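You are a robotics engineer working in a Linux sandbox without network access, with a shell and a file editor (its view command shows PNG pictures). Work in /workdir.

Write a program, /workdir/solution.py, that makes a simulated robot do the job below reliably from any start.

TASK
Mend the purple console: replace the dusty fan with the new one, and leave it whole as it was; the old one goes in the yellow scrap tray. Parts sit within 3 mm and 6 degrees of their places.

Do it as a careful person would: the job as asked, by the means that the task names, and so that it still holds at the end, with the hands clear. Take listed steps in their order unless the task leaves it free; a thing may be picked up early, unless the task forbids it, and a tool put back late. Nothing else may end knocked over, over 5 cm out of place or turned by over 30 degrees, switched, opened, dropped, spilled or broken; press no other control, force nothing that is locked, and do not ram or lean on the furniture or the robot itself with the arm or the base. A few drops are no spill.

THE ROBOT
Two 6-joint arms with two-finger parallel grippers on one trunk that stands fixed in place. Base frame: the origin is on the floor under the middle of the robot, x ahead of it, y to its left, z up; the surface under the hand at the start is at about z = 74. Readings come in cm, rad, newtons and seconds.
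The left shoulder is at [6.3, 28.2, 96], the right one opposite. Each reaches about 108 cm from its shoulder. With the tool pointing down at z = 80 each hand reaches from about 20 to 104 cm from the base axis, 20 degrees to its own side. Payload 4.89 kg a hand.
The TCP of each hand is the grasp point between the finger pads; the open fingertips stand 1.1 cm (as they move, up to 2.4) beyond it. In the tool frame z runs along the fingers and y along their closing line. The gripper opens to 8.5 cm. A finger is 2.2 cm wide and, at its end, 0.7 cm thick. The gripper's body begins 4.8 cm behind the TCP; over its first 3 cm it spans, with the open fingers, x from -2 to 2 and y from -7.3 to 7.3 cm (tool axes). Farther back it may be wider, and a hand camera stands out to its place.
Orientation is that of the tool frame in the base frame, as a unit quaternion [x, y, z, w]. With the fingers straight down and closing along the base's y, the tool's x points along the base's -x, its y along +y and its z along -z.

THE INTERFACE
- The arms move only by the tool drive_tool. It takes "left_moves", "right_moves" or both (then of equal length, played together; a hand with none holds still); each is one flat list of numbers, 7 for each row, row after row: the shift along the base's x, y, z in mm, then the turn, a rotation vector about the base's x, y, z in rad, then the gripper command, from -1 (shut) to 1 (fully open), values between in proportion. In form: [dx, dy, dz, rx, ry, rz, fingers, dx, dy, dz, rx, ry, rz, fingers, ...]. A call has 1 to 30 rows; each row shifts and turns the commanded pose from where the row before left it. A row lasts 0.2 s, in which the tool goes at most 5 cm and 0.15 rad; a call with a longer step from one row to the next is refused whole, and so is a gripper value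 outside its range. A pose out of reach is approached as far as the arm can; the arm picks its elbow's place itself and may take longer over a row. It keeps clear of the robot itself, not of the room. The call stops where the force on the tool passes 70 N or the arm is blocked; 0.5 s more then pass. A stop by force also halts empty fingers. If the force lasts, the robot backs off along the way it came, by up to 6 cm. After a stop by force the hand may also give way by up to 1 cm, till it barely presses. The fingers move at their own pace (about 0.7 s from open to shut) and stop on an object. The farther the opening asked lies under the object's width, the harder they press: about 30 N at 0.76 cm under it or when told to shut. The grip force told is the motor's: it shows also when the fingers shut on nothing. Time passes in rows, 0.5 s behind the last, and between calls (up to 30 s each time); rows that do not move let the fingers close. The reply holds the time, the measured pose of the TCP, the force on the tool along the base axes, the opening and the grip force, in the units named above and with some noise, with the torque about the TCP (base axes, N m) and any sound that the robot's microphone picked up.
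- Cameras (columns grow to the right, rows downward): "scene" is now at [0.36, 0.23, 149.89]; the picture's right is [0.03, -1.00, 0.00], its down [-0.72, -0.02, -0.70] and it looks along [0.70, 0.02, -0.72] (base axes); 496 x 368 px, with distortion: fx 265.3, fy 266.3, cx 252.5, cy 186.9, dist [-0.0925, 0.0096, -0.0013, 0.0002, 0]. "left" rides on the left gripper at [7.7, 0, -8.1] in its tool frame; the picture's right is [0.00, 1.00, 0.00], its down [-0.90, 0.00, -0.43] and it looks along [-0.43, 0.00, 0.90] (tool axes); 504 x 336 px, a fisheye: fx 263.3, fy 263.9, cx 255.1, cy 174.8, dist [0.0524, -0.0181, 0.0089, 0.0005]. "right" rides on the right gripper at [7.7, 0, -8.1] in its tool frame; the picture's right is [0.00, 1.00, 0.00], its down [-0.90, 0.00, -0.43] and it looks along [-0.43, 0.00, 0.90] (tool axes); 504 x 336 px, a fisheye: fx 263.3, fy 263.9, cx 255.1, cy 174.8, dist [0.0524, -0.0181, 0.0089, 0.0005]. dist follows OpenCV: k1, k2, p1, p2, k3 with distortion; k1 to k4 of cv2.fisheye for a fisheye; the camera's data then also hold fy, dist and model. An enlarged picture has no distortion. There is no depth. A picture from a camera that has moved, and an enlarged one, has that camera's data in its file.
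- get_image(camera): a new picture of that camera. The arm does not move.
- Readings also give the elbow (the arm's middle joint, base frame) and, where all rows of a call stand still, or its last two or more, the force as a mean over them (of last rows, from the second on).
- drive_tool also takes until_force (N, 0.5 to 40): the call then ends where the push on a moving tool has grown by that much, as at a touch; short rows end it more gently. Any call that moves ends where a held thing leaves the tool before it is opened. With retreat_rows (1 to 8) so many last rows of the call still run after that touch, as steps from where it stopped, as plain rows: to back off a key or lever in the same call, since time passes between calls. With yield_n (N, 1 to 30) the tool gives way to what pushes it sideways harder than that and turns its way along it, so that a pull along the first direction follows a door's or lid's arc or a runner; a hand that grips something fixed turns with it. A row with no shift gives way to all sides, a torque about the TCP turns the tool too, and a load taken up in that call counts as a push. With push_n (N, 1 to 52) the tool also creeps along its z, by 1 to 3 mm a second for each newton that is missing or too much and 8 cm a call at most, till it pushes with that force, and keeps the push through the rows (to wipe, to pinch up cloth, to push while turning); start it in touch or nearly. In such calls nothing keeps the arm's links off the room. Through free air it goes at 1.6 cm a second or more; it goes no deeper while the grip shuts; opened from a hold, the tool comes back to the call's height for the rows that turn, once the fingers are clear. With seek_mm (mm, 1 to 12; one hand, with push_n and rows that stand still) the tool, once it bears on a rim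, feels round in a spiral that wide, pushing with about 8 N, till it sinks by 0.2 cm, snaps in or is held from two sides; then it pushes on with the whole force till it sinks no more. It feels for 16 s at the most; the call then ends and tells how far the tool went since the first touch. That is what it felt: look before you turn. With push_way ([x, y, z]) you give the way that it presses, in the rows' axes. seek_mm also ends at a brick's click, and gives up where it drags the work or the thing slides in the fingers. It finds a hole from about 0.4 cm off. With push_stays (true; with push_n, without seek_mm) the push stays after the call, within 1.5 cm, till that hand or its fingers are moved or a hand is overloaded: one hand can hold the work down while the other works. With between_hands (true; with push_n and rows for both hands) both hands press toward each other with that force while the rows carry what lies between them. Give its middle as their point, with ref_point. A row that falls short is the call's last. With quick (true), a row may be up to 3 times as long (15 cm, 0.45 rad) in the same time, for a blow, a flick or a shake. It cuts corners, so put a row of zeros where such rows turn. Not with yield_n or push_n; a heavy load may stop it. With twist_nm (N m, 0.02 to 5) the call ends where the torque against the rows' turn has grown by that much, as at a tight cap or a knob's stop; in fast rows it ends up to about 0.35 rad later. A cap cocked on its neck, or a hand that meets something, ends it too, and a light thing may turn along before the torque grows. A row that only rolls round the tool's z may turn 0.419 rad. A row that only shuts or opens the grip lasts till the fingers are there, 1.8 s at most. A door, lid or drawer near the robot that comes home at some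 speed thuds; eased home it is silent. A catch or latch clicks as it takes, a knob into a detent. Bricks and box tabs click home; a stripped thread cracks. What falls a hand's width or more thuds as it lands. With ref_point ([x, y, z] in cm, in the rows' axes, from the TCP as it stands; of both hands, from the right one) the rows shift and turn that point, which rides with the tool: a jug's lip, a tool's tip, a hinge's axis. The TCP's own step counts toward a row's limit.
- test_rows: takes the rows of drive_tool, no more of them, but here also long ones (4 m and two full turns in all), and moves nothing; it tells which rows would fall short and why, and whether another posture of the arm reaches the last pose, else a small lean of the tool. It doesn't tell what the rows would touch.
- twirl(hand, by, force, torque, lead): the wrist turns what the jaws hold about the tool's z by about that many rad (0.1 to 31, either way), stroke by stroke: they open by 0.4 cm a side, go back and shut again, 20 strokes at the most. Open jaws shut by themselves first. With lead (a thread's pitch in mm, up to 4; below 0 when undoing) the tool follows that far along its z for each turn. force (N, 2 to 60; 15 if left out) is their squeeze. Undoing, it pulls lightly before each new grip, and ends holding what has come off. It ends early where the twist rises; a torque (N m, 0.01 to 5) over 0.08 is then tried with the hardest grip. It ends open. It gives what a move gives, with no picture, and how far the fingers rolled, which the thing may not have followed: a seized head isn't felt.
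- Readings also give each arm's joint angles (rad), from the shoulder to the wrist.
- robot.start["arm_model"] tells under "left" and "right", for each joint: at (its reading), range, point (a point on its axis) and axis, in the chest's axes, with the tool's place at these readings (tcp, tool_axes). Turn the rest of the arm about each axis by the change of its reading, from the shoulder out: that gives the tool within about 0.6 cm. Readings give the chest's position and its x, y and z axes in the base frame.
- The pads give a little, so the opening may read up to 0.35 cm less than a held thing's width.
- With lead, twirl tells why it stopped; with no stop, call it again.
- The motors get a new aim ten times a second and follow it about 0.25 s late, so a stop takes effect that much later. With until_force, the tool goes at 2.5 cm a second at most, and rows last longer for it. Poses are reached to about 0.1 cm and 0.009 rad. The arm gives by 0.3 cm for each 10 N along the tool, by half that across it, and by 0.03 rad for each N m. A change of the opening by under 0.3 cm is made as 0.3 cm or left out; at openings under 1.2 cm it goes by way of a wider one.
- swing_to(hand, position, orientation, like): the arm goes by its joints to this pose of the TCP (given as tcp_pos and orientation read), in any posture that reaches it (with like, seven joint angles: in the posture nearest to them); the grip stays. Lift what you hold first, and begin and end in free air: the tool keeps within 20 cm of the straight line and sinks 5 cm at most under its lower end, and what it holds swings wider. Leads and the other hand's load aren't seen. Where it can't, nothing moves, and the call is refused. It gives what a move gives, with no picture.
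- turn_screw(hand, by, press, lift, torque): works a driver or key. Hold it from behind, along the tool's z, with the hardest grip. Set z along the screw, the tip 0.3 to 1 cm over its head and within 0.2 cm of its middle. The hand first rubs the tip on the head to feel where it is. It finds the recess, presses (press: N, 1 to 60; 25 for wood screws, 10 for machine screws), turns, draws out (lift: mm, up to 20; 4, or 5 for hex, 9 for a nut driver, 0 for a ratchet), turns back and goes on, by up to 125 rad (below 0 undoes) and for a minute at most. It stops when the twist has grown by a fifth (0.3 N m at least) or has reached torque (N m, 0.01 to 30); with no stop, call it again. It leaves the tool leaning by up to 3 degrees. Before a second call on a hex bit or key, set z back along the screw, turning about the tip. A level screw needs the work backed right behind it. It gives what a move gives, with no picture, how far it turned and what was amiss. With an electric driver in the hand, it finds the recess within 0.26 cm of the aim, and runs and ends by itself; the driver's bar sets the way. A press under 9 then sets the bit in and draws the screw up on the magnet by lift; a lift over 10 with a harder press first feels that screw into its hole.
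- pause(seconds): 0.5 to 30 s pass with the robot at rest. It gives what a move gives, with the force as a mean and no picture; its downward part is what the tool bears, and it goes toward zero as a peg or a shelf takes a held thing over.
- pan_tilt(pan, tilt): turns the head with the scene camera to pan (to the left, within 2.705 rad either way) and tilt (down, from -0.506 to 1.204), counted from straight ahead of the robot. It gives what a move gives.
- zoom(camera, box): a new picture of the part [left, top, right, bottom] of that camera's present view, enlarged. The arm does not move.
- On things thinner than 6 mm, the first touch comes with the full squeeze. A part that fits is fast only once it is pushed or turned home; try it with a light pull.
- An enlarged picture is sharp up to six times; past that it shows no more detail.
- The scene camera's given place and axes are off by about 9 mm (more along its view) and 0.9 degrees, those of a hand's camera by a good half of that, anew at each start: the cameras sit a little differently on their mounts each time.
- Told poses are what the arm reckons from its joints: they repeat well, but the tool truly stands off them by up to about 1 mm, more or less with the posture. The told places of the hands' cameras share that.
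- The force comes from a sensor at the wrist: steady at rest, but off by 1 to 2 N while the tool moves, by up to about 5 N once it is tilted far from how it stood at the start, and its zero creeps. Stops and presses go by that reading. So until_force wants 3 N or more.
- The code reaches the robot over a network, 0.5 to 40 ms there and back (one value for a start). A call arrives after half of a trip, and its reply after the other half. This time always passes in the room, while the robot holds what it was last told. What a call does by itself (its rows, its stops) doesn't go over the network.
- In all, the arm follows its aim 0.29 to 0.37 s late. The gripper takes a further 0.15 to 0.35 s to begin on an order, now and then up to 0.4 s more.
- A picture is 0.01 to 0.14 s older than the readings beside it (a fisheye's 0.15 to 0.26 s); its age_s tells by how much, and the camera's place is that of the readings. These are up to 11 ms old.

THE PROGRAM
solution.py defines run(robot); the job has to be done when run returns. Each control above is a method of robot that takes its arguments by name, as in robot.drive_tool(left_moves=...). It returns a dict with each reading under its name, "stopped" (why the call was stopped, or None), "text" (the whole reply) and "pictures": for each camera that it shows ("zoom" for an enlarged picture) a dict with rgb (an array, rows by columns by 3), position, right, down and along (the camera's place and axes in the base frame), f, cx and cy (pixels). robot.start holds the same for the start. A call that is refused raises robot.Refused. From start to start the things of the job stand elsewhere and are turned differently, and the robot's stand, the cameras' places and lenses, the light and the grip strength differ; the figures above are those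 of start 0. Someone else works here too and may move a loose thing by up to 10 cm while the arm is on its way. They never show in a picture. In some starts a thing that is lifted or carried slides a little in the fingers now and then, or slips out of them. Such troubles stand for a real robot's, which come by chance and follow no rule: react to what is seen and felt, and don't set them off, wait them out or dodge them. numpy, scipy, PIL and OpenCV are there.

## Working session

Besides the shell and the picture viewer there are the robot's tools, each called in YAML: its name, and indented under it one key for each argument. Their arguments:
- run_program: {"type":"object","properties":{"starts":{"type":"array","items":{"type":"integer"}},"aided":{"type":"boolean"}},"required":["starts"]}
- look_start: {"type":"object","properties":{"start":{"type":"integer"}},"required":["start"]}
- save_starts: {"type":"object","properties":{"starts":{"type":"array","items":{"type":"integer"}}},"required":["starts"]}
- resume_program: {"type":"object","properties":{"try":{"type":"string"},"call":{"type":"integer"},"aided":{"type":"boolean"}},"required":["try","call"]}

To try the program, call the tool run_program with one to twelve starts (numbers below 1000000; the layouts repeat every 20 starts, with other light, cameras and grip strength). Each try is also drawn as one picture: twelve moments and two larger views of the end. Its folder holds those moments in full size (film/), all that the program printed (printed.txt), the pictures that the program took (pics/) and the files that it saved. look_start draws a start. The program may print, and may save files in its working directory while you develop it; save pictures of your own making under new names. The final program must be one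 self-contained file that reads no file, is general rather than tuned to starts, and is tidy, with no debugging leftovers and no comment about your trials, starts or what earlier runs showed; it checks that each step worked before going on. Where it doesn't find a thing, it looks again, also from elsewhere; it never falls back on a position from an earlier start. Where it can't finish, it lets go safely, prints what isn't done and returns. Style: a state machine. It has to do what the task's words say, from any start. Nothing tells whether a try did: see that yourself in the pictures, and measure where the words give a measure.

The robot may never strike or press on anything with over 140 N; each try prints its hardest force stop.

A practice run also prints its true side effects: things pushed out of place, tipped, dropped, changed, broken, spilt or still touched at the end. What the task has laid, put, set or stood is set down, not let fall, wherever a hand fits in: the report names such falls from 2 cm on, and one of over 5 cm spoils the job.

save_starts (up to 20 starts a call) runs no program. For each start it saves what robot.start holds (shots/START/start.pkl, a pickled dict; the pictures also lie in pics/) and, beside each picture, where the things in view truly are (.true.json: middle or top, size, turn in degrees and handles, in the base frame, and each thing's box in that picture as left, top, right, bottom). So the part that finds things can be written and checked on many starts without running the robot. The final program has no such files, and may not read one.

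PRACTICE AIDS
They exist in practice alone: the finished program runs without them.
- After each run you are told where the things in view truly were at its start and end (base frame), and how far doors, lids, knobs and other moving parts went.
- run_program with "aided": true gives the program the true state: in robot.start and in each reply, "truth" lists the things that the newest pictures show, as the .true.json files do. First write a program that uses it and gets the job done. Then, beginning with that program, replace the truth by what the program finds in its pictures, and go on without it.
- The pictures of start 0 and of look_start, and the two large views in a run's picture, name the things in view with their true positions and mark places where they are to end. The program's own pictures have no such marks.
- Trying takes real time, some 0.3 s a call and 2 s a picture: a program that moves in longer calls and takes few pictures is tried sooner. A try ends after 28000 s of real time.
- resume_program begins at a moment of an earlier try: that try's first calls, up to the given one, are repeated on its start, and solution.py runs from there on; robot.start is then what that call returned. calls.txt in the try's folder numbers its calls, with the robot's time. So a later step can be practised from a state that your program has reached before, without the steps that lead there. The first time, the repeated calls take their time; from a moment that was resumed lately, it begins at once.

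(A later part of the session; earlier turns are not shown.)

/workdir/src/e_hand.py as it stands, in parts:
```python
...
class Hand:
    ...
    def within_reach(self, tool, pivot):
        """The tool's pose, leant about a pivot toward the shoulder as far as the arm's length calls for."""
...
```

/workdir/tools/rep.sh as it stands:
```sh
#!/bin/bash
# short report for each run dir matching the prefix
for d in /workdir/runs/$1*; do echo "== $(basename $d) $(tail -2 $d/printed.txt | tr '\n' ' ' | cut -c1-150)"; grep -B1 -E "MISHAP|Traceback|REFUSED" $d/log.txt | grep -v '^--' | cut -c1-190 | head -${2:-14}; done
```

```bash
cd /workdir && awk '/^PREPARE dusty fan/{c++} c>=1' runs/020_start7/log.txt | cut -c1-170 | head -48; awk '/^FIT cover/{c++} c>=1' runs/020_start7/log.txt | cut -c1-170
```

```text
PREPARE dusty fan step 3 #97 t=125.6
   #98 127.0 r3  (59.72 -2.13 85.66 y-0.2 t0.0,-0.3) F [0.0, -0.8, -0.2] g 2.67  
   #99 129.4 r9  (77.70 14.09 94.72 y-0.3 t5.9,-7.2) F [0.2, -0.5, -0.4] g 8.53  
  see p22 scrap tray (79.52 16.07 74.61 y0.0 t-0.0,-0.0) a=0.98 0.99/0.97 0.7s TRUE 79.5 16.2 74.7 y0 t0
LOCATE dusty fan step 3 #100 t=129.4
   #101 133.8 r15  (79.55 -0.59 85.75 y89.8 t0.0,-0.2) F [-0.3, 0.1, 0.0] g 6.91  
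  see p23 case (79.51 -2.19 74.66 y-0.1 t0.2,0.0) a=0.87 0.84/0.95/0.89/0.93/0.88/0.93 0.2s TRUE 79.6 -2.0 74.7 y0 t0
  see p23 dusty fan (79.51 1.46 75.26 y-0.2 t0.9,-0.6) a=0.86 0.90/0.80/0.97/0.97 0.1s TRUE 79.5 1.6 75.3 y0 t0
   #103 135.7 r4  (79.47 -0.57 81.30 y89.8 t0.0,-0.2) F [0.0, -0.1, 0.4] g 6.91  
   #104 136.9 r3  (79.44 -0.59 81.20 y89.8 t0.0,-0.2) F [0.2, 0.5, 0.0] g 6.91  
INSPECT dusty fan step 3 #104 t=136.9
  see p24 dusty fan (79.49 1.38 75.34 y-0.1 t0.1,-0.1) a=0.93 0.99/0.89/0.97/0.99 0.1s TRUE 79.5 1.6 75.3 y0 t0
GRIP dusty fan step 3 #105 t=136.9
   #106 138.4 r3  (79.44 -0.59 81.20 y89.8 t0.0,-0.2) F [0.0, 0.3, 0.1] g 6.91  
   #107 139.6 r3  (79.59 -0.69 81.31 y89.8 t0.0,-0.2) F [-0.6, -0.1, 0.4] g 6.91  
   #108 140.8 r3  (79.45 -0.56 81.20 y89.8 t0.1,0.4) F [-0.1, -0.8, -0.1] g 6.91  
   #109 142.7 r6 {'until_force': 6.0} (79.53 -0.56 78.28 y89.8 t0.0,0.0) F [-0.3, -0.1, 0.3] g 6.91  
   #110 144.7 r1  (79.55 -0.56 78.31 y89.8 t0.1,-0.1) F [0.2, -0.8, 3.3] g 5.59  
LIFT dusty fan step 3 #110 t=144.7
   #111 146.1 r4 {'until_force': 5.0} (79.52 -0.56 79.24 y89.8 t0.0,-0.2) F [-0.6, -0.6, -0.2] g 5.59  
   #112 147.4 r3  (79.51 -0.56 79.24 y89.8 t0.0,-0.2) F [-0.7, -0.4, -0.3] g 5.59  
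   #113 148.4 r2  (79.51 -0.56 79.24 y89.8 t0.0,-0.2) F [-0.6, -0.7, -0.4] g 5.59  
  held p25 dusty fan (79.46 1.41 76.24 y-0.2 t0.1,-0.3) slid (-0.01 0.02 -0.06 y-0.0 t-0.1,-0.3) a=0.95 0.99/0.92/0.97/0.99 TRUE 79.5 1.6 76.2 y0 t0
SCRAP dusty fan step 3 #114 t=148.4
   #115 149.8 r3  (79.51 -0.58 82.86 y89.8 t0.0,-0.2) F [-0.1, -0.2, -0.9] g 5.59  
   #116 152.0 r8  (79.33 13.95 81.66 y90.2 t-4.5,-4.0) F [0.3, -0.6, 0.0] g 5.59  
   #117 153.0 r2  (79.35 13.92 81.70 y90.2 t-4.5,-4.1) F [-0.1, -0.5, 0.1] g 5.59  
  held p26 dusty fan (79.48 16.13 78.82 y0.2 t3.8,-4.9) slid (-0.04 0.03 -0.02 y0.0 t-0.3,-0.1) a=0.95 0.98/0.93/0.97/0.99 TRUE 79.5 16.2 78.4 y0 t6
  see p26 scrap tray (79.45 16.18 74.66 y0.0 t0.2,-0.0) a=0.90 0.84/0.99 0.1s TRUE 79.5 16.2 74.7 y0 t0
   #119 155.0 r6 {'until_force': 5.0} (79.38 14.07 79.12 y90.1 t-3.5,-3.5) F [-0.2, -0.2, 0.9] g 5.59  
   #120 156.9 r14 {'until_force': 4.0} (79.37 14.03 78.33 y90.1 t-3.4,-3.6) F [0.8, 0.0, 2.3] g 5.59 TOUCH 
   #121 158.1 r1  (79.37 14.03 78.34 y90.1 t-3.4,-3.6) F [0.8, -0.2, 1.5] g 6.67  
   #122 159.7 r5  (79.19 13.81 81.34 y90.1 t-3.4,-3.6) F [0.2, -0.2, 0.1] g 6.67  
INSPECT dusty fan step 3 #122 t=159.7
  see p27 dusty fan (79.24 16.01 75.16 y-0.3 t-0.3,-0.1) a=0.95 0.99/0.93/0.97/0.99 0.1s TRUE 79.3 16.2 75.1 y0 t0
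PREPARE new fan step 4 #123 t=159.7
LOCATE new fan step 4 #123 t=159.7
   #124 161.0 r2  (78.88 13.50 85.69 y90.1 t-3.4,-3.6) F [0.1, -0.5, 0.7] g 6.67  
   #125 163.8 r11  (72.72 -21.05 85.71 y90.1 t-0.3,-0.2) F [0.4, -0.5, 0.8] g 6.99  
  see p28 new fan (73.44 -19.16 74.80 y-109.8 t-0.3,-0.2) a=0.88 0.92/0.95/0.95/0.99/0.83 2.0s TRUE 73.5 -19.0 74.7 y-110 t0
   #127 169.7 r16  (71.60 -18.52 85.69 y-19.8 t-0.4,0.2) F [0.2, 0.0, -0.2] g 6.99  
   #128 171.2 r4  (71.61 -18.53 80.57 y-19.7 t-0.4,0.1) F [-0.1, -0.7, 0.4] g 6.99  
   #129 172.4 r3  (71.52 -18.44 80.59 y-19.7 t0.2,-0.2) F [-0.2, -0.5, 0.0] g 6.99  
INSPECT new fan step 4 #129 t=172.4
  see p29 new fan (73.48 -19.12 74.70 y-109.9 t0.0,-0.1) a=0.90 0.97/0.93/0.98/1.00/0.85 0.2s TRUE 73.5 -19.0 74.7 y-110 t0
GRIP new fan step 4 #130 t=172.4
   #131 173.9 r3  (71.59 -18.44 80.60 y-19.7 t0.2,-0.2) F [-0.1, -1.2, 0.4] g 6.99  
   #132 175.9 r7 {'until_force': 6.0} (71.59 -18.41 77.57 y-19.7 t0.2,-0.2) F [0.1, -0.6, 0.9] g 6.99  
FIT cover step 7 #234 t=307.5
   #235 308.5 r1  (58.11 -21.18 80.34 y90.3 t-0.1,-0.2) F [0.2, -0.5, -0.6] g 4.21  
   #236 313.3 r21  (79.56 -2.62 85.20 y89.8 t-0.1,-0.1) F [-0.3, -1.1, -0.8] g 4.21  
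   #237 314.4 r2  (79.55 -2.61 85.18 y89.8 t-0.1,-0.1) F [-0.5, -0.7, -0.6] g 4.21  
  held p54 cover (79.44 -2.61 80.00 y-0.0 t0.1,0.1) slid (-0.03 0.00 -0.02 y0.1 t0.0,0.3) a=0.89 0.89/0.96/0.86/0.87 TRUE 79.5 -2.4 80.0 y0 t0
   #239 316.5 r7 {'until_force': 5.0} (79.56 -2.63 82.63 y89.8 t-0.1,-0.1) F [-0.4, -1.2, -0.8] g 4.21  
   #240 317.5 r2  (79.57 -2.62 82.64 y89.8 t-0.1,-0.1) F [-0.7, -1.2, -0.7] g 4.21  
  held p55 cover (79.48 -2.60 77.45 y-0.1 t0.1,-0.0) slid (0.02 0.02 -0.01 y-0.0 t0.1,-0.2) a=0.90 0.95/0.96/0.85/0.88 TRUE 79.5 -2.4 77.4 y0 t0
   #242 318.8 r3  (79.57 -2.62 82.64 y89.8 t-0.1,-0.1) F [-0.4, -1.2, -0.8] g 4.21  
   #243 320.1 r3  (79.57 -2.71 82.71 y89.8 t-0.1,-0.1) F [-0.4, -0.7, -1.0] g 4.21  
   #244 321.3 r3  (79.57 -2.71 82.67 y89.8 t-0.1,-0.1) F [0.1, -0.8, -0.9] g 4.21  
   #245 323.6 r11 {'until_force': 4.0} (79.60 -2.69 81.79 y89.8 t-0.1,-0.2) F [-0.1, -1.0, 1.3] g 4.21 TOUCH 
   #246 324.7 r2  (79.60 -2.69 81.79 y89.8 t-0.1,-0.2) F [-0.1, -1.1, 0.9] g 4.21  
  held p56 cover (79.52 -2.68 76.60 y-0.1 t0.1,-0.1) slid (0.01 -0.02 -0.00 y-0.0 t-0.2,-0.0) a=0.91 0.96/0.95/0.86/0.90 TRUE 79.6 -2.5 76.6 y0 t0
   #248 328.0 r11 {'until_force': 26.0} (79.59 -2.70 81.70 y89.8 t0.0,-0.3) F [-3.8, -2.2, 2.4] g 4.21 TOUCH ['heard: snap']
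   #249 328.9 r1  (79.59 -2.70 81.70 y89.8 t0.0,-0.3) F [-0.1, -0.6, 0.6] g 4.21  
   #250 330.1 r1  (79.59 -2.70 81.70 y89.8 t0.0,-0.3) F [0.1, -0.5, 0.2] g 5.32  
   #251 331.5 r4  (79.60 -2.68 84.69 y89.8 t-0.1,-0.2) F [-0.3, -0.1, -0.1] g 5.32  
INSPECT cover step 7 #251 t=331.5
  see p57 cover (79.52 -2.65 76.50 y-0.1 t0.0,-0.1) a=0.93 0.96/0.94/0.88/0.93 0.2s TRUE 79.6 -2.5 76.5 y0 t0
FINISH cover step 7 #252 t=331.5
   #253 333.0 r3  (79.58 -2.81 96.67 y89.8 t-0.1,-0.2) F [0.0, -0.6, 0.6] g 5.32  
```

run_program:
  starts: [1,3,5,8,9,11,13,14,15,16,18,19]
  aided: true

```text
start 1: the program ran to its end; ended at 334 s after 247 calls; force stops 0; side effects: none; picture: runs/021_start1/film.png
truly, at the start (base frame, cm): new fan middle [61.7, -25.7, 75.6], turned 87.0 degrees; console cover middle [69.5, -7.0, 78.5], turned -90.0 degrees; scrap top [69.5, 11.2, 75.1], turned -90.0 degrees; yellow scrap tray middle [69.5, 11.2, 76.0], turned -90.0 degrees; console case middle [69.5, -7.0, 76.6], turned -90.0 degrees; work tray middle [69.5, -7.0, 74.3], turned -90.0 degrees
truly, at the end (base frame, cm): new fan middle [69.6, -3.4, 76.2], turned -90.0 degrees; console cover middle [69.6, -7.0, 78.5], turned -90.0 degrees; dusty fan middle [69.4, 11.3, 76.0], turned -90.0 degrees; scrap top [69.5, 11.2, 75.1], turned -90.0 degrees; console case middle [69.6, -7.0, 76.6], turned -90.0 degrees; work tray middle [69.5, -7.0, 74.3], turned -90.0 degrees; yellow scrap tray middle [69.5, 11.2, 76.0], turned -90.0 degrees; console leaflet middle [96.4, -1.8, 87.3], turned -91.0 degrees
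The new fan is in, the console is closed, and the dusty fan lies in the scrap tray.
t 334.1 calls 247 pics 56

start 3: the program ran to its end; ended at 328 s after 249 calls; force stops 0; side effects: none; picture: runs/021_start3/film.png
truly, at the start (base frame, cm): new fan middle [67.5, -19.5, 75.6], turned -90.0 degrees; console cover middle [69.5, -2.0, 78.5], turned -90.0 degrees; scrap top [69.5, 16.2, 75.1], turned -90.0 degrees; yellow scrap tray middle [69.5, 16.2, 76.0], turned -90.0 degrees; work tray middle [69.5, -2.0, 74.3], turned -90.0 degrees; console case middle [69.5, -2.0, 76.6], turned -90.0 degrees; console leaflet middle [94.8, -1.7, 87.3], turned -93.0 degrees
truly, at the end (base frame, cm): new fan middle [69.7, 1.6, 76.2], turned -90.0 degrees; console cover middle [69.7, -1.9, 78.5], turned -90.0 degrees; dusty fan middle [69.5, 16.2, 76.0], turned -90.0 degrees; scrap top [69.5, 16.2, 75.1], turned -90.0 degrees; console case middle [69.7, -1.9, 76.6], turned -90.0 degrees; work tray middle [69.5, -2.0, 74.3], turned -90.0 degrees; yellow scrap tray middle [69.5, 16.2, 76.0], turned -90.0 degrees; console leaflet middle [94.8, -1.7, 87.3], turned -93.0 degrees
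inspect, fan bracket: it isn't under the hand
The new fan is in, the console is closed, and the dusty fan lies in the scrap tray.
t 327.8 calls 249 pics 60

start 5: the program ran to its end; ended at 349 s after 242 calls; force stops 0; side effects: none; picture: runs/021_start5/film.png
truly, at the start (base frame, cm): new fan middle [59.0, -11.3, 75.6], turned 121.0 degrees; console cover middle [64.5, 3.0, 78.5], turned -90.0 degrees; scrap top [64.5, 21.2, 75.1], turned -90.0 degrees; yellow scrap tray middle [64.5, 21.2, 76.0], turned -90.0 degrees; console case middle [64.5, 3.0, 76.6], turned -90.0 degrees; work tray middle [64.5, 3.0, 74.3], turned -90.0 degrees; console leaflet middle [89.0, 8.3, 87.3], turned -93.0 degrees
truly, at the end (base frame, cm): new fan middle [64.5, 6.7, 76.2], turned -89.0 degrees; console cover middle [64.6, 3.1, 78.5], turned -89.0 degrees; dusty fan middle [64.5, 21.2, 76.0], turned -90.0 degrees; scrap top [64.5, 21.2, 75.1], turned -90.0 degrees; console case middle [64.6, 3.1, 76.6], turned -89.0 degrees; work tray middle [64.5, 3.0, 74.3], turned -90.0 degrees; yellow scrap tray middle [64.5, 21.2, 76.0], turned -90.0 degrees; console leaflet middle [89.0, 8.3, 87.3], turned -93.0 degrees
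The new fan is in, the console is closed, and the dusty fan lies in the scrap tray.
t 349.4 calls 242 pics 58

start 8: the program ran to its end; ended at 360 s after 269 calls; force stops 0; side effects: none; picture: runs/021_start8/film.png
truly, at the start (base frame, cm): new fan middle [60.2, -31.8, 75.6], turned -11.0 degrees; console cover middle [64.5, -12.0, 78.5], turned -90.0 degrees; scrap top [64.5, 6.2, 75.1], turned -90.0 degrees; yellow scrap tray middle [64.5, 6.2, 76.0], turned -90.0 degrees; work tray middle [64.5, -12.0, 74.3], turned -90.0 degrees; console case middle [64.5, -12.0, 76.6], turned -90.0 degrees
truly, at the end (base frame, cm): new fan middle [64.7, -8.4, 76.2], turned -91.0 degrees; console cover middle [64.7, -12.0, 78.5], turned -90.0 degrees; dusty fan middle [64.6, 6.4, 76.0], turned -90.0 degrees; scrap top [64.5, 6.2, 75.1], turned -90.0 degrees; console case middle [64.7, -12.0, 76.6], turned -90.0 degrees; work tray middle [64.5, -12.0, 74.3], turned -90.0 degrees; yellow scrap tray middle [64.5, 6.2, 76.0], turned -90.0 degrees; console leaflet middle [90.9, -16.6, 87.3], turned -89.0 degrees
fit, cover: it is not between the fingers
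The new fan is in, the console is closed, and the dusty fan lies in the scrap tray.
t 360.1 calls 269 pics 61

start 9: the program ran to its end; ended at 360 s after 265 calls; force stops 0; side effects: none; picture: runs/021_start9/film.png
truly, at the start (base frame, cm): new fan middle [65.3, -20.6, 75.6], turned -99.0 degrees; console cover middle [69.5, -2.0, 78.5], turned -90.0 degrees; scrap top [69.5, 16.2, 75.1], turned -90.0 degrees; yellow scrap tray middle [69.5, 16.2, 76.0], turned -90.0 degrees; console case middle [69.5, -2.0, 76.6], turned -90.0 degrees; work tray middle [69.5, -2.0, 74.3], turned -90.0 degrees
truly, at the end (base frame, cm): new fan middle [69.7, 1.6, 76.2], turned -90.0 degrees; console cover middle [69.7, -2.0, 78.5], turned -91.0 degrees; dusty fan middle [69.5, 16.3, 76.0], turned -90.0 degrees; scrap top [69.5, 16.2, 75.1], turned -90.0 degrees; console case middle [69.7, -2.0, 76.6], turned -90.0 degrees; work tray middle [69.5, -2.0, 74.3], turned -90.0 degrees; yellow scrap tray middle [69.5, 16.2, 76.0], turned -90.0 degrees; console leaflet middle [96.1, -1.1, 87.3], turned -89.0 degrees
park, air duct: it is not between the fingers
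The new fan is in, the console is closed, and the dusty fan lies in the scrap tray.
t 360.0 calls 265 pics 62

start 11: the program ran to its end; ended at 321 s after 244 calls; force stops 0; side effects: none; picture: runs/021_start11/film.png
truly, at the start (base frame, cm): new fan middle [60.6, -31.4, 75.6], turned 72.0 degrees; console cover middle [69.5, -12.0, 78.5], turned -90.0 degrees; scrap top [69.5, 6.2, 75.1], turned -90.0 degrees; yellow scrap tray middle [69.5, 6.2, 76.0], turned -90.0 degrees; console case middle [69.5, -12.0, 76.6], turned -90.0 degrees; work tray middle [69.5, -12.0, 74.3], turned -90.0 degrees; console leaflet middle [96.1, -6.6, 87.3], turned -88.0 degrees
truly, at the end (base frame, cm): new fan middle [69.8, -8.8, 76.2], turned -90.0 degrees; console cover middle [69.8, -12.4, 78.5], turned -90.0 degrees; dusty fan middle [69.6, 6.3, 76.0], turned -90.0 degrees; scrap top [69.5, 6.2, 75.1], turned -90.0 degrees; console case middle [69.8, -12.3, 76.6], turned -90.0 degrees; work tray middle [69.5, -12.0, 74.3], turned -90.0 degrees; yellow scrap tray middle [69.5, 6.2, 76.0], turned -90.0 degrees; console leaflet middle [96.1, -6.6, 87.3], turned -88.0 degrees
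The new fan is in, the console is closed, and the dusty fan lies in the scrap tray.
t 321.1 calls 244 pics 57

start 13: the program ran to its end; ended at 346 s after 253 calls; force stops 0; side effects: none; picture: runs/021_start13/film.png
truly, at the start (base frame, cm): new fan middle [61.4, -22.5, 75.6], turned -168.0 degrees; console cover middle [69.5, -7.0, 78.5], turned -90.0 degrees; scrap top [69.5, 11.2, 75.1], turned -90.0 degrees; yellow scrap tray middle [69.5, 11.2, 76.0], turned -90.0 degrees; console case middle [69.5, -7.0, 76.6], turned -90.0 degrees; work tray middle [69.5, -7.0, 74.3], turned -90.0 degrees; console leaflet middle [96.8, -10.7, 87.3], turned -90.0 degrees
truly, at the end (base frame, cm): new fan middle [69.5, -3.6, 76.2], turned -89.0 degrees; console cover middle [69.5, -7.2, 78.5], turned -90.0 degrees; dusty fan middle [69.6, 11.3, 76.0], turned -90.0 degrees; scrap top [69.5, 11.2, 75.1], turned -90.0 degrees; console case middle [69.5, -7.2, 76.6], turned -89.0 degrees; work tray middle [69.5, -7.0, 74.3], turned -90.0 degrees; yellow scrap tray middle [69.5, 11.2, 76.0], turned -90.0 degrees; console leaflet middle [96.8, -10.7, 87.3], turned -90.0 degrees
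The new fan is in, the console is closed, and the dusty fan lies in the scrap tray.
t 346.0 calls 253 pics 57

start 14: the program ran to its end; ended at 4978 s after 4521 calls; force stops 0; side effects: none; picture: runs/021_start14/film.png
truly, at the start (base frame, cm): new fan middle [63.6, -18.7, 75.6], turned -101.0 degrees; console cover middle [69.5, -2.0, 78.5], turned -90.0 degrees; scrap top [69.5, 16.2, 75.1], turned -90.0 degrees; yellow scrap tray middle [69.5, 16.2, 76.0], turned -90.0 degrees; console case middle [69.5, -2.0, 76.6], turned -90.0 degrees; work tray middle [69.5, -2.0, 74.3], turned -90.0 degrees
truly, at the end (base frame, cm): new fan middle [71.5, 1.7, 76.2], turned -93.0 degrees; air duct middle [57.7, 12.2, 74.4], turned -93.0 degrees; fan bracket middle [71.6, 1.7, 77.5], turned -93.0 degrees; console cover middle [51.0, -21.0, 75.9], turned -89.0 degrees; dusty fan middle [71.7, 16.4, 76.0], turned -92.0 degrees; scrap top [72.0, 16.3, 75.1], turned -93.0 degrees; yellow scrap tray middle [72.0, 16.3, 76.0], turned -93.0 degrees; console case middle [71.4, -1.9, 76.6], turned -93.0 degrees; work tray middle [71.3, -1.9, 74.3], turned -93.0 degrees; console leaflet middle [96.1, 0.9, 87.3], turned -87.0 degrees
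lift, cover: it is not between the fingers
park, cover: it is not between the fingers
lift, cover: it is not between the fingers
lift, cover: it is not between the fingers
lift, cover: it is not between the fingers
lift, cover: it is not between the fingers
park, air duct: it is not between the fingers
grip, air duct: the fingers didn't close on it
grip, air duct: the fingers didn't close on it
grip, air duct: the fingers didn't close on it
grip, air duct: the fingers didn't close on it
grip, air duct: the fingers didn't close on it
grip, air duct: the fingers didn't close on it
grip, air duct: the fingers didn't close on it
grip, air duct: the fingers didn't close on it
grip, air duct: the fingers didn't close on it
grip, air duct: the fingers didn't close on it
Not done: fit the air duct, fit the cover
t 4977.7 calls 4521 pics 814

start 15: the program ran to its end; ended at 319 s after 243 calls; force stops 0; side effects: none; picture: runs/021_start15/film.png
truly, at the start (base frame, cm): new fan middle [71.0, -28.7, 75.6], turned 178.0 degrees; console cover middle [74.5, -12.0, 78.5], turned -90.0 degrees; scrap top [74.5, 6.2, 75.1], turned -90.0 degrees; yellow scrap tray middle [74.5, 6.2, 76.0], turned -90.0 degrees; console case middle [74.5, -12.0, 76.6], turned -90.0 degrees; work tray middle [74.5, -12.0, 74.3], turned -90.0 degrees; console leaflet middle [100.3, -5.0, 87.3], turned -84.0 degrees
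truly, at the end (base frame, cm): new fan middle [74.6, -8.3, 76.2], turned -90.0 degrees; console cover middle [74.6, -11.9, 78.5], turned -90.0 degrees; dusty fan middle [74.5, 6.3, 76.0], turned -90.0 degrees; scrap top [74.5, 6.2, 75.1], turned -90.0 degrees; console case middle [74.6, -11.9, 76.6], turned -90.0 degrees; work tray middle [74.5, -12.0, 74.3], turned -90.0 degrees; yellow scrap tray middle [74.5, 6.2, 76.0], turned -90.0 degrees; console leaflet middle [100.3, -5.0, 87.3], turned -84.0 degrees
The new fan is in, the console is closed, and the dusty fan lies in the scrap tray.
t 318.6 calls 243 pics 56

start 16: the program ran to its end; ended at 389 s after 293 calls; force stops 0; side effects: none; picture: runs/021_start16/film.png
truly, at the start (base frame, cm): new fan middle [65.1, -20.3, 75.6], turned 26.0 degrees; console cover middle [69.5, -2.0, 78.5], turned -90.0 degrees; scrap top [69.5, 16.2, 75.1], turned -90.0 degrees; yellow scrap tray middle [69.5, 16.2, 76.0], turned -90.0 degrees; console case middle [69.5, -2.0, 76.6], turned -90.0 degrees; work tray middle [69.5, -2.0, 74.3], turned -90.0 degrees
truly, at the end (base frame, cm): new fan middle [69.6, 1.5, 76.2], turned -91.0 degrees; console cover middle [69.6, -2.1, 78.5], turned -90.0 degrees; dusty fan middle [69.5, 16.5, 76.0], turned -90.0 degrees; scrap top [69.5, 16.2, 75.1], turned -90.0 degrees; console case middle [69.6, -2.1, 76.6], turned -90.0 degrees; work tray middle [69.5, -2.0, 74.3], turned -90.0 degrees; yellow scrap tray middle [69.5, 16.2, 76.0], turned -90.0 degrees; console leaflet middle [94.4, 0.8, 87.3], turned -87.0 degrees
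fit, new fan: it is not between the fingers
fit, new fan: it is not between the fingers
lift, cover: it is not between the fingers
The new fan is in, the console is closed, and the dusty fan lies in the scrap tray.
t 388.8 calls 293 pics 64

start 18: the program ran to its end; ended at 349 s after 267 calls; force stops 0; side effects: none; picture: runs/021_start18/film.png
truly, at the start (base frame, cm): new fan middle [63.9, -19.2, 75.6], turned -110.0 degrees; console cover middle [69.5, -2.0, 78.5], turned -90.0 degrees; scrap top [69.5, 16.2, 75.1], turned -90.0 degrees; console case middle [69.5, -2.0, 76.6], turned -90.0 degrees; work tray middle [69.5, -2.0, 74.3], turned -90.0 degrees; console leaflet middle [96.2, -8.3, 87.3], turned -93.0 degrees; yellow scrap tray middle [69.5, 16.2, 76.0], turned -90.0 degrees
truly, at the end (base frame, cm): new fan middle [69.6, 1.5, 76.2], turned -90.0 degrees; console cover middle [69.6, -2.0, 78.5], turned -90.0 degrees; dusty fan middle [69.5, 16.3, 76.0], turned -90.0 degrees; scrap top [69.5, 16.2, 75.1], turned -90.0 degrees; console case middle [69.6, -2.0, 76.6], turned -90.0 degrees; work tray middle [69.5, -2.0, 74.3], turned -90.0 degrees; yellow scrap tray middle [69.5, 16.2, 76.0], turned -90.0 degrees; console leaflet middle [96.2, -8.3, 87.3], turned -93.0 degrees
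park, air duct: it is not between the fingers
fit, cover: it is not between the fingers
inspect, cover: it isn't under the hand
The new fan is in, the console is closed, and the dusty fan lies in the scrap tray.
t 349.2 calls 267 pics 61

start 19: the program ran to its end; ended at 321 s after 245 calls; force stops 0; side effects: none; picture: runs/021_start19/film.png
truly, at the start (base frame, cm): new fan middle [59.4, -26.4, 75.6], turned 175.0 degrees; console cover middle [64.5, -7.0, 78.5], turned -90.0 degrees; scrap top [64.5, 11.2, 75.1], turned -90.0 degrees; yellow scrap tray middle [64.5, 11.2, 76.0], turned -90.0 degrees; console case middle [64.5, -7.0, 76.6], turned -90.0 degrees; work tray middle [64.5, -7.0, 74.3], turned -90.0 degrees; console leaflet middle [89.6, -11.9, 87.3], turned -89.0 degrees
truly, at the end (base frame, cm): new fan middle [64.6, -3.6, 76.2], turned -90.0 degrees; console cover middle [64.5, -7.2, 78.5], turned -90.0 degrees; dusty fan middle [64.4, 11.3, 76.0], turned -90.0 degrees; scrap top [64.5, 11.2, 75.1], turned -90.0 degrees; console case middle [64.5, -7.2, 76.6], turned -90.0 degrees; work tray middle [64.5, -7.0, 74.3], turned -90.0 degrees; yellow scrap tray middle [64.5, 11.2, 76.0], turned -90.0 degrees; console leaflet middle [89.6, -11.9, 87.3], turned -89.0 degrees
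The new fan is in, the console is closed, and the dusty fan lies in the scrap tray.
t 320.9 calls 245 pics 57
```

```bash
cd /workdir; grep -n -E "^[A-Z]|MISHAP" runs/021_start14/log.txt | awk '{print $1,$2,$3}' | cut -d: -f2 | uniq -c | head -150 | tr '\n' ';' | cut -c1-3500; echo; grep -n -E "MISHAP" runs/021_start14/log.txt
```

```text
      1 SURVEY cover step;      1 CALIBRATE cover step;      1 PREPARE cover step;      1 LOCATE cover step;      1 INSPECT cover step;      1 GRIP cover step;      1 UNCLIP cover step;      1 LIFT cover step;      1 PARK cover step;      1 INSPECT cover step;      1 GRIP cover step;      1 LIFT cover step;      1 PARK cover step;      1 INSPECT cover step;      1 GRIP cover step;      1 LIFT cover step;      1 PARK cover step;      1 INSPECT cover step;      1 GRIP cover step;      1 LIFT cover step;      1 PARK cover step;      1 INSPECT cover step;      1 GRIP cover step;      1 LIFT cover step;      1 PARK cover step;      1 INSPECT cover step;      1 GRIP cover step;      1 LIFT cover step;      1 PARK cover step;      1 INSPECT cover step;      1 GRIP cover step;      1 LIFT cover step;      1 PARK cover step;      1 INSPECT cover step;      1 GRIP cover step;      1 LIFT cover step;      1 PARK cover step;      1 INSPECT cover step;      1 GRIP cover step;      1 LIFT cover step;      1 PARK cover step;      1 INSPECT cover step;      1 GRIP cover step;      1 LIFT cover step;      1 PARK cover step;      1 INSPECT cover step;      1 GRIP cover step;      1 LIFT cover step;      1 PARK cover step;      1 INSPECT cover step;      1 GRIP cover step;      1 LIFT cover step;      1 PARK cover step;      1 INSPECT cover step;      1 GRIP cover step;      1 LIFT cover step;      1 PARK cover step;      1 INSPECT cover step;      1 GRIP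 cover step;      1 LIFT cover step;      1 PARK cover step;      1 INSPECT cover step;      1 GRIP cover step;      1 LIFT cover step;      1 PARK cover step;      1 INSPECT cover step;      1 GRIP cover step;      1 LIFT cover step;      1 PARK cover step;      1 INSPECT cover step;      1 GRIP cover step;      1 LIFT cover step;      1 PARK cover step;      1 INSPECT cover step;      1 GRIP cover step;      1 LIFT cover step;      1 PARK cover step;      1 INSPECT cover step;      1 GRIP cover step;      1 LIFT cover step;      1 PARK cover step;      1 INSPECT cover step;      1 GRIP cover step;      1 LIFT cover step;      1 PARK cover step;      1 INSPECT cover step;      1 GRIP cover step;      1 LIFT cover step;      1 !! MISHAP it;      1 RECOVER cover step;      1 PREPARE cover step;      1 LOCATE cover step;      1 INSPECT cover step;      1 GRIP cover step;      1 LIFT cover step;      1 PARK cover step;      1 INSPECT cover step;      1 GRIP cover step;      1 LIFT cover step;      1 PARK cover step;      1 INSPECT cover step;      1 GRIP cover step;      1 LIFT cover step;      1 PARK cover step;      1 INSPECT cover step;      1 GRIP cover step;      1 LIFT cover step;      1 PARK cover step;      1 INSPECT cover step;      1 GRIP cover step;      1 LIFT cover step;      1 PARK cover step;      1 INSPECT cover step;      1 GRIP cover step;      1 LIFT cover step;      1 PARK cover step;      1 INSPECT cover step;      1 GRIP cover step;      1 LIFT cover step;      1 PARK cover step;      1 INSPECT cover step;      1 GRIP cover step;      1 LIFT cover step;      1 PARK cover step;      1 INSPECT cover step;      1 GRIP cover step;      1 LIFT cover step;      1 PARK cover step;      1 INSPECT cover step;      1 GRIP cover step;      1 LIFT cover step;      1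 PARK cover step;      1 INSPECT cover step;      1 GRIP cover step;      1 LIFT cover step;      1 PARK cover step;      1 INSPECT cover step;      1 GRIP cover step;      1 LIFT cover step;      1 PARK cover step;      1 INSPECT cover 

473:!! MISHAP it is not between the fingers
1276:!! MISHAP it is not between the fingers
1930:!! MISHAP it is not between the fingers
2219:!! MISHAP it is not between the fingers
2899:!! MISHAP it is not between the fingers
2980:!! MISHAP it is not between the fingers
5291:!! MISHAP it is not between the fingers
5474:!! MISHAP the fingers didn't close on it
5493:!! MISHAP the fingers didn't close on it
5511:!! MISHAP the fingers didn't close on it
5531:!! MISHAP the fingers didn't close on it
5549:!! MISHAP the fingers didn't close on it
5570:!! MISHAP the fingers didn't close on it
5592:!! MISHAP the fingers didn't close on it
5611:!! MISHAP the fingers didn't close on it
5633:!! MISHAP the fingers didn't close on it
5652:!! MISHAP the fingers didn't close on it
```

View /workdir/runs/021_start14/film.png

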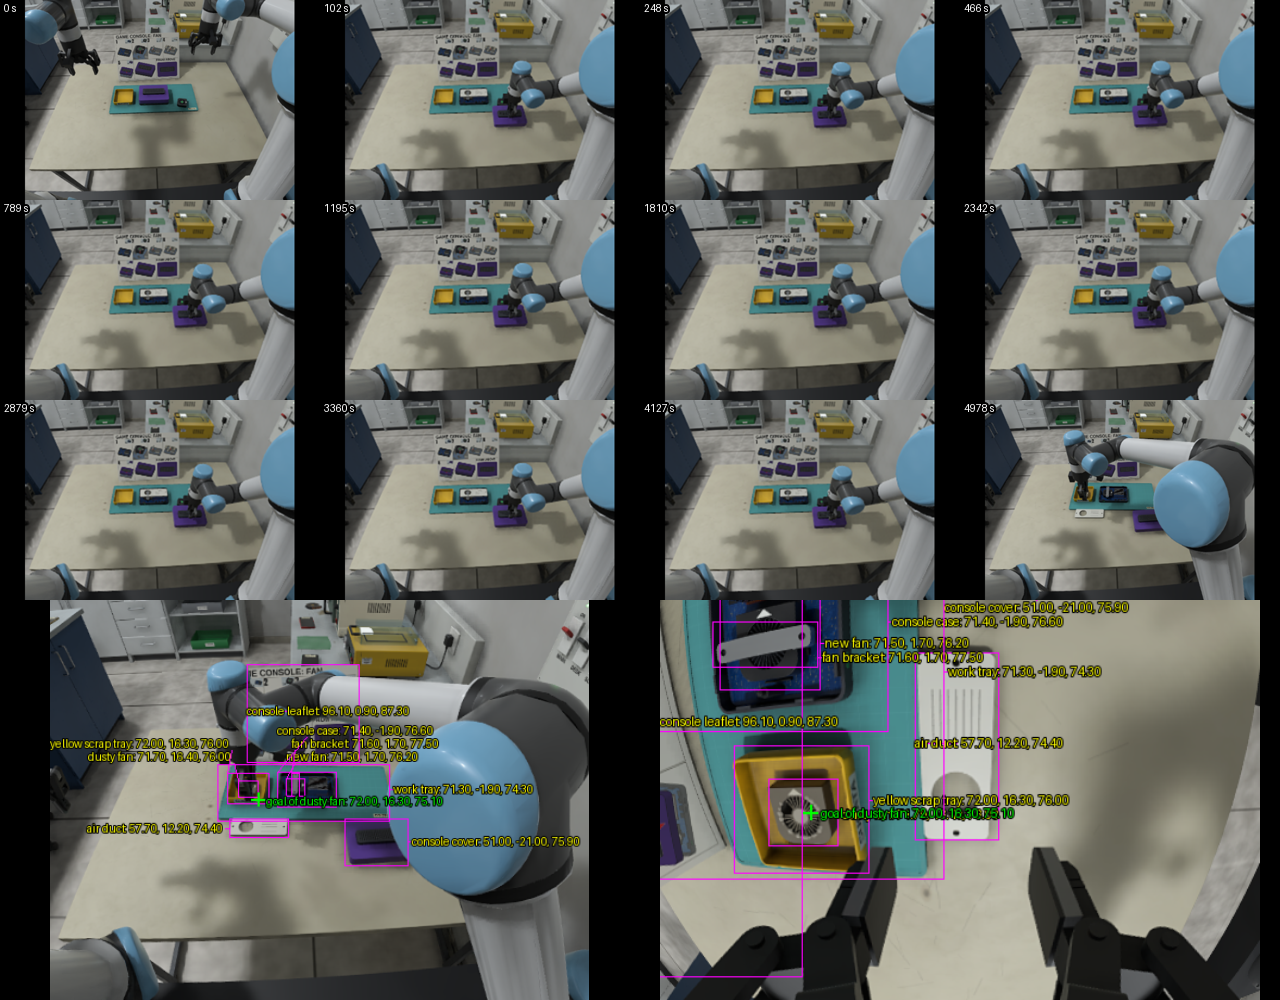

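```bash
cd /workdir && sed -n '48,92p' runs/021_start14/log.txt | cut -c1-170; echo ...; sed -n '5283,5312p;5462,5495p' runs/021_start14/log.txt | cut -c1-170
```

```text
   #37 49.6 l4  (50.97 -2.13 89.40 y0.4 t0.0,-30.3) F [0.8, 0.5, 0.2] g 5.03  
   #38 53.0 l14  (41.96 47.95 103.98 y-0.1 t-0.3,-0.3) F [0.8, 0.1, -1.0] g 5.03  
LIFT cover step 0 #38 t=53.0
   #39 54.5 r4 {'until_force': 5.0} (69.50 -2.06 83.38 y90.3 t-0.1,-0.1) F [-0.7, 0.2, -0.7] g 4.22  
   #40 55.7 r3  (69.51 -2.06 83.36 y90.3 t-0.1,-0.1) F [-0.6, 0.4, -0.9] g 4.22  
   #41 56.8 r2  (69.51 -2.06 83.37 y90.3 t-0.1,-0.1) F [-1.0, 0.1, -0.7] g 4.22  
  held p9 cover (69.43 -2.10 78.11 y0.3 t0.3,-0.2) slid (-0.08 -0.04 -0.12 y0.1 t-0.1,0.0) a=0.91 0.94/0.96/0.94/0.89 TRUE 69.5 -2.0 78.1 y0 t0
PARK cover step 0 #42 t=56.8
   #43 57.9 r2  (69.49 -2.06 85.46 y90.3 t-0.1,-0.1) F [-1.3, 0.7, -0.9] g 4.22  
   #44 62.4 r19  (53.03 -21.03 80.57 y90.3 t0.2,0.3) F [-1.4, 1.1, 0.4] g 4.22  
   #45 63.4 r2  (53.03 -21.03 80.53 y90.3 t0.2,0.3) F [-1.6, 1.3, 0.7] g 4.22  
  held p10 cover (52.91 -21.11 75.27 y0.3 t-0.2,0.1) slid (-0.01 0.00 -0.01 y-0.0 t-0.0,0.0) a=0.91 0.94/0.97/0.93/0.89 TRUE 53.0 -21.0 75.1 y0 t1
   #47 64.4 r1 {'until_force': 5.0} (53.05 -21.02 80.09 y90.4 t0.2,0.2) F [-1.9, 0.5, 0.7] g 4.22  
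   #48 65.5 r14 {'until_force': 4.0} (53.06 -21.00 80.05 y90.3 t0.1,0.1) F [-0.7, 0.3, 1.1] g 4.22 TOUCH 
   #49 66.9 r1  (53.06 -21.00 80.05 y90.3 t0.1,0.1) F [-1.0, -0.1, 1.2] g 5.33  
   #50 68.4 r4  (53.02 -21.04 83.04 y90.3 t0.1,0.1) F [-0.6, 0.4, 0.3] g 5.33  
INSPECT cover step 0 #50 t=68.4
  see p11 cover (53.06 -21.03 74.45 y0.6 t0.4,-3.4) a=0.93 0.92/0.97/0.91/0.94 0.1s TRUE 53.0 -21.0 74.0 y0 t3
GRIP cover step 0 #51 t=68.4
   #52 69.8 r3  (52.58 -21.15 82.61 y90.8 t-3.2,-0.3) F [-0.8, 1.1, 1.9] g 5.62  
   #53 71.0 r3  (52.54 -21.04 82.71 y90.3 t-3.7,-0.2) F [-1.1, 0.5, 0.6] g 5.62  
   #54 72.2 r3  (52.54 -21.17 82.60 y90.8 t-3.3,-0.9) F [-0.9, 0.9, 0.7] g 5.62  
   #55 74.1 r6 {'until_force': 6.0} (52.77 -21.04 79.70 y90.8 t-3.2,-0.2) F [-1.0, 0.2, 1.6] g 5.62  
   #56 76.1 r1  (52.78 -21.02 79.73 y90.6 t-3.2,-0.3) F [-1.8, 0.0, 2.2] g 4.22  
LIFT cover step 0 #56 t=76.1
   #57 76.8 r4 {'until_force': 5.0} (52.77 -21.03 79.73 y90.7 t-3.4,-0.3) F [-1.6, 0.0, 0.3] g 4.22 TOUCH 
   #58 78.3 r4 {'until_force': 5.0} (52.76 -21.03 80.61 y90.8 t-3.4,-0.1) F [-1.2, 0.2, -0.6] g 4.22  
   #59 79.5 r3  (52.75 -21.03 80.60 y90.8 t-3.4,-0.1) F [-1.1, 0.1, -0.6] g 4.22  
   #60 80.5 r2  (52.75 -21.03 80.60 y90.8 t-3.4,-0.1) F [-1.2, 0.0, -0.8] g 4.22  
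  held p12 cover (52.97 -21.05 75.31 y0.6 t0.2,-3.5) slid (-0.10 -0.03 -0.03 y-0.0 t-0.1,0.2) a=0.92 0.93/0.96/0.94/0.90 TRUE 52.9 -21.0 74.9 y0 t3
PARK cover step 0 #61 t=80.5
   #62 81.5 r1  (52.74 -21.03 81.01 y90.8 t-3.4,-0.1) F [-0.4, 0.8, -0.7] g 4.22  
   #63 82.3 r1  (52.93 -21.03 80.98 y90.3 t0.0,0.2) F [-1.0, 0.1, -0.5] g 4.22  
   #64 83.4 r2  (52.93 -21.03 80.97 y90.3 t0.0,0.2) F [-1.2, 0.3, -0.5] g 4.22  
  held p13 cover (52.81 -21.09 75.67 y0.2 t-0.2,-0.1) slid (-0.03 -0.00 -0.00 y0.1 t-0.1,-0.0) a=0.92 0.94/0.96/0.93/0.90 TRUE 52.9 -21.0 75.5 y0 t0
   #66 84.5 r2 {'until_force': 5.0} (52.92 -21.04 80.10 y90.4 t0.0,0.0) F [-2.0, -0.2, 1.2] g 4.22  
   #67 85.7 r14 {'until_force': 4.0} (52.94 -21.04 80.07 y90.4 t-0.1,-0.1) F [-1.6, 0.6, 1.2] g 4.22 TOUCH 
   #68 86.9 r1  (52.93 -21.04 80.06 y90.4 t-0.1,-0.1) F [-1.2, 0.1, 0.9] g 5.33  
   #69 88.5 r5  (52.91 -21.03 83.01 y90.4 t-0.1,-0.1) F [-1.7, 0.3, 0.6] g 5.33  
INSPECT cover step 0 #69 t=88.5
  see p14 cover (52.98 -21.03 74.43 y0.4 t0.4,-3.4) a=0.92 0.91/0.96/0.93/0.94 0.1s TRUE 52.9 -21.0 74.0 y0 t3
GRIP cover step 0 #70 t=88.5
   #71 89.9 r3  (52.53 -21.13 82.59 y90.4 t-3.3,-0.2) F [-1.0, 0.0, 0.6] g 5.62  
   #72 91.2 r3  (52.45 -21.03 82.59 y90.4 t-3.3,-0.2) F [-0.8, 0.3, 0.6] g 5.62  
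   #73 92.4 r3  (52.53 -21.15 82.70 y90.4 t-3.3,-0.2) F [-1.1, 0.6, 1.4] g 5.62  
...
   #4242 4600.0 r2  (56.00 10.88 77.62 y90.3 t-9.0,0.3) F [-3.0, -1.0, 2.9] g 5.77  
  held p765 air duct (56.22 10.89 75.54 y0.6 t-0.0,-7.8) slid (-0.17 0.00 0.07 y0.5 t-0.1,1.3) a=0.88 0.93/0.91/0.99/0.87/0.85 TRUE 56.2 11.0 75.1 y0 t7
PARK air duct step 1 #4243 t=4600.0
   #4244 4601.0 r1  (55.99 10.90 77.82 y90.3 t-9.0,0.3) F [-3.1, -0.7, 2.3] g 5.77  
   #4245 4602.1 r2  (56.26 10.91 77.57 y89.8 t-1.1,0.4) F [-3.1, -1.1, 3.0] g 5.77  
   #4246 4603.1 r2  (56.27 10.91 77.58 y89.8 t-1.1,0.4) F [-2.9, -1.5, 2.7] g 5.77  
  held p766 air duct (56.19 10.91 75.46 y0.0 t-0.1,0.7) slid (-0.01 -0.01 -0.02 y-0.0 t0.1,0.6) a=0.87 0.95/0.92/0.99/0.88/0.82 TRUE 56.3 11.0 75.3 y0 t1
   #4248 4604.7 r2 {'until_force': 5.0} (56.35 10.98 77.40 y89.8 t-1.2,0.1) F [-1.3, -2.3, 9.0] g 4.25 TOUCH 
!! MISHAP it is not between the fingers
RECOVER air duct step 1 #4248 t=4604.7
   #4250 4606.9 r30 {'until_force': 4.0} (56.62 10.96 77.65 y89.7 t-0.9,0.1) F [-3.3, -0.9, 2.6] g 1.07 TOUCH 
   #4251 4608.3 r1  (56.59 10.94 77.66 y89.7 t-0.9,0.1) F [-3.1, -1.5, 2.3] g 2.15  
   #4252 4610.0 r5  (56.56 10.92 80.63 y89.7 t-0.9,0.1) F [-3.5, -1.7, 2.7] g 2.15  
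PREPARE air duct step 1 #4252 t=4610.0
LOCATE air duct step 1 #4252 t=4610.0
   #4253 4611.3 r3  (56.45 11.00 85.70 y89.7 t-1.1,0.1) F [-1.7, -1.1, 2.4] g 2.15  
   #4254 4613.1 r3  (56.48 11.00 85.77 y89.7 t0.2,0.0) F [-3.0, -0.5, 2.2] g 7.07  
  see p767 air duct (54.66 11.03 74.07 y0.1 t0.1,-0.1) a=0.92 0.95/0.97/0.98/0.89/0.94 2.7s TRUE 54.7 11.1 74.0 y0 t0
   #4256 4617.2 r3  (54.62 11.09 85.73 y90.2 t0.2,-0.0) F [-2.5, -1.9, 3.2] g 7.07  
   #4257 4618.6 r4  (54.65 11.02 79.16 y90.2 t0.2,-0.0) F [-3.4, -1.0, 2.8] g 7.07  
INSPECT air duct step 1 #4257 t=4618.6
  see p768 air duct (54.67 11.04 74.07 y0.1 t0.1,-0.2) a=0.89 0.95/0.97/0.98/0.88/0.86 0.1s TRUE 54.7 11.1 74.0 y0 t0
PREPARE fan bracket step 2 #4258 t=4618.6
LOCATE fan bracket step 2 #4258 t=4618.6
   #4259 4620.1 r3  (54.63 11.02 85.80 y90.2 t0.2,-0.0) F [-2.6, -1.3, 2.5] g 7.07  
   #4260 4623.5 r14  (69.62 1.51 85.78 y-0.1 t0.1,0.0) F [-3.6, -1.7, 2.9] g 2.92  
  see p769 case (69.65 -2.05 74.72 y-0.0 t-0.0,0.0) a=0.90 0.96/0.94/0.91/0.97/0.75/0.87 0.1s TRUE 69.7 -2.0 74.7 y0 t0
  see p769 fan bracket (69.61 1.55 77.24 y-0.1 t0.2,0.6) a=0.94 0.97/0.98/0.93 0.1s TRUE 69.7 1.6 77.1 y0 t0
   #4262 4625.1 r3  (69.62 1.59 82.68 y0.0 t0.1,-0.0) F [-3.4, -1.9, 3.5] g 2.92  
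INSPECT fan bracket step 2 #4262 t=4625.1
  see p794 air duct (54.69 11.03 74.07 y0.1 t0.1,-0.2) a=0.93 0.97/0.98/0.98/0.90/0.94 0.1s TRUE 54.7 11.1 74.0 y0 t0
   #4376 4766.9 r4  (54.76 10.95 79.14 y90.2 t-0.4,-0.1) F [-3.3, -1.4, 3.6] g 7.18  
   #4377 4768.2 r3  (54.66 11.09 79.13 y90.2 t0.1,0.4) F [-2.8, -1.5, 3.7] g 7.18  
   #4378 4769.4 r3  (54.66 11.08 79.13 y89.7 t0.1,-0.1) F [-3.5, -1.6, 3.8] g 7.18  
INSPECT air duct step 6 #4378 t=4769.4
  see p795 air duct (54.67 11.04 74.09 y0.1 t0.1,-0.2) a=0.90 0.95/0.97/0.98/0.89/0.87 0.1s TRUE 54.7 11.1 74.0 y0 t0
GRIP air duct step 6 #4379 t=4769.4
   #4380 4770.9 r3  (54.76 10.98 79.24 y90.2 t0.1,-0.1) F [-2.9, -1.2, 4.5] g 7.18  
   #4381 4772.2 r3  (54.66 10.99 79.13 y90.2 t0.1,-0.1) F [-2.3, -1.0, 3.7] g 7.18  
   #4382 4773.4 r3  (54.65 11.08 79.13 y90.2 t-0.4,-0.1) F [-2.7, -1.4, 3.3] g 7.18  
   #4383 4775.3 r6 {'until_force': 6.0} (54.64 11.00 76.31 y90.2 t0.1,-0.1) F [-2.9, -1.3, 5.5] g 7.18  
   #4384 4777.1 r1  (54.61 11.09 77.30 y90.2 t-0.1,-0.2) F [-7.7, -3.2, 26.1] g 0.0  
!! MISHAP the fingers didn't close on it
RECOVER air duct step 6 #4384 t=4777.1
   #4386 4780.4 r1  (54.62 11.09 77.34 y90.2 t-0.0,-0.2) F [-2.7, -1.6, 4.8] g 1.07  
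   #4387 4782.1 r5  (54.60 11.00 79.25 y90.2 t-0.0,-0.2) F [-2.9, -1.4, 2.9] g 1.07  
PREPARE air duct step 6 #4387 t=4782.1
LOCATE air duct step 6 #4387 t=4782.1
   #4388 4783.4 r3  (54.62 11.05 85.86 y90.2 t-0.1,-0.2) F [-3.0, -1.3, 3.4] g 1.07  
   #4389 4785.2 r3  (54.63 11.16 85.85 y90.2 t-0.0,-0.2) F [-3.2, -1.1, 3.3] g 7.1  
  see p796 air duct (54.83 11.19 74.06 y0.2 t0.1,-0.2) a=0.92 0.97/0.99/0.98/0.89/0.94 2.7s TRUE 54.9 11.3 74.0 y0 t0
   #4391 4789.5 r4  (54.83 11.15 79.28 y90.2 t-0.1,-0.2) F [-2.7, -1.4, 3.7] g 7.1  
   #4392 4790.7 r3  (54.83 11.14 79.08 y90.2 t-0.0,-0.2) F [-3.3, -1.5, 3.4] g 7.1  
   #4393 4792.0 r3  (54.85 11.25 79.17 y90.2 t0.0,0.3) F [-3.4, -1.2, 3.7] g 7.1  
INSPECT air duct step 6 #4393 t=4792.0
  see p797 air duct (54.82 11.17 74.07 y0.2 t0.1,-0.2) a=0.90 0.96/0.97/0.98/0.88/0.88 0.2s TRUE 54.9 11.3 74.0 y0 t0
GRIP air duct step 6 #4394 t=4792.0
   #4395 4793.5 r3  (54.74 11.17 79.18 y90.2 t-0.1,-0.2) F [-3.5, -1.6, 3.2] g 7.1  
   #4396 4794.8 r3  (54.81 11.14 79.19 y90.2 t-0.0,-0.2) F [-3.8, -2.0, 3.0] g 7.1  
   #4397 4796.8 r7 {'until_force': 6.0} (54.82 11.15 76.30 y90.2 t-0.2,-0.1) F [-4.0, -1.3, 6.0] g 7.18  
   #4398 4799.0 r1  (54.54 11.21 77.15 y90.3 t-0.7,-0.1) F [-15.6, -3.1, 25.6] g 4.22  
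!! MISHAP the fingers didn't close on it
RECOVER air duct step 6 #4398 t=4799.0
   #4400 4801.0 r30 {'until_force': 4.0} (54.31 11.22 77.27 y90.3 t-0.4,-0.1) F [-13.9, -1.9, 11.4] g 3.66 TOUCH 
```

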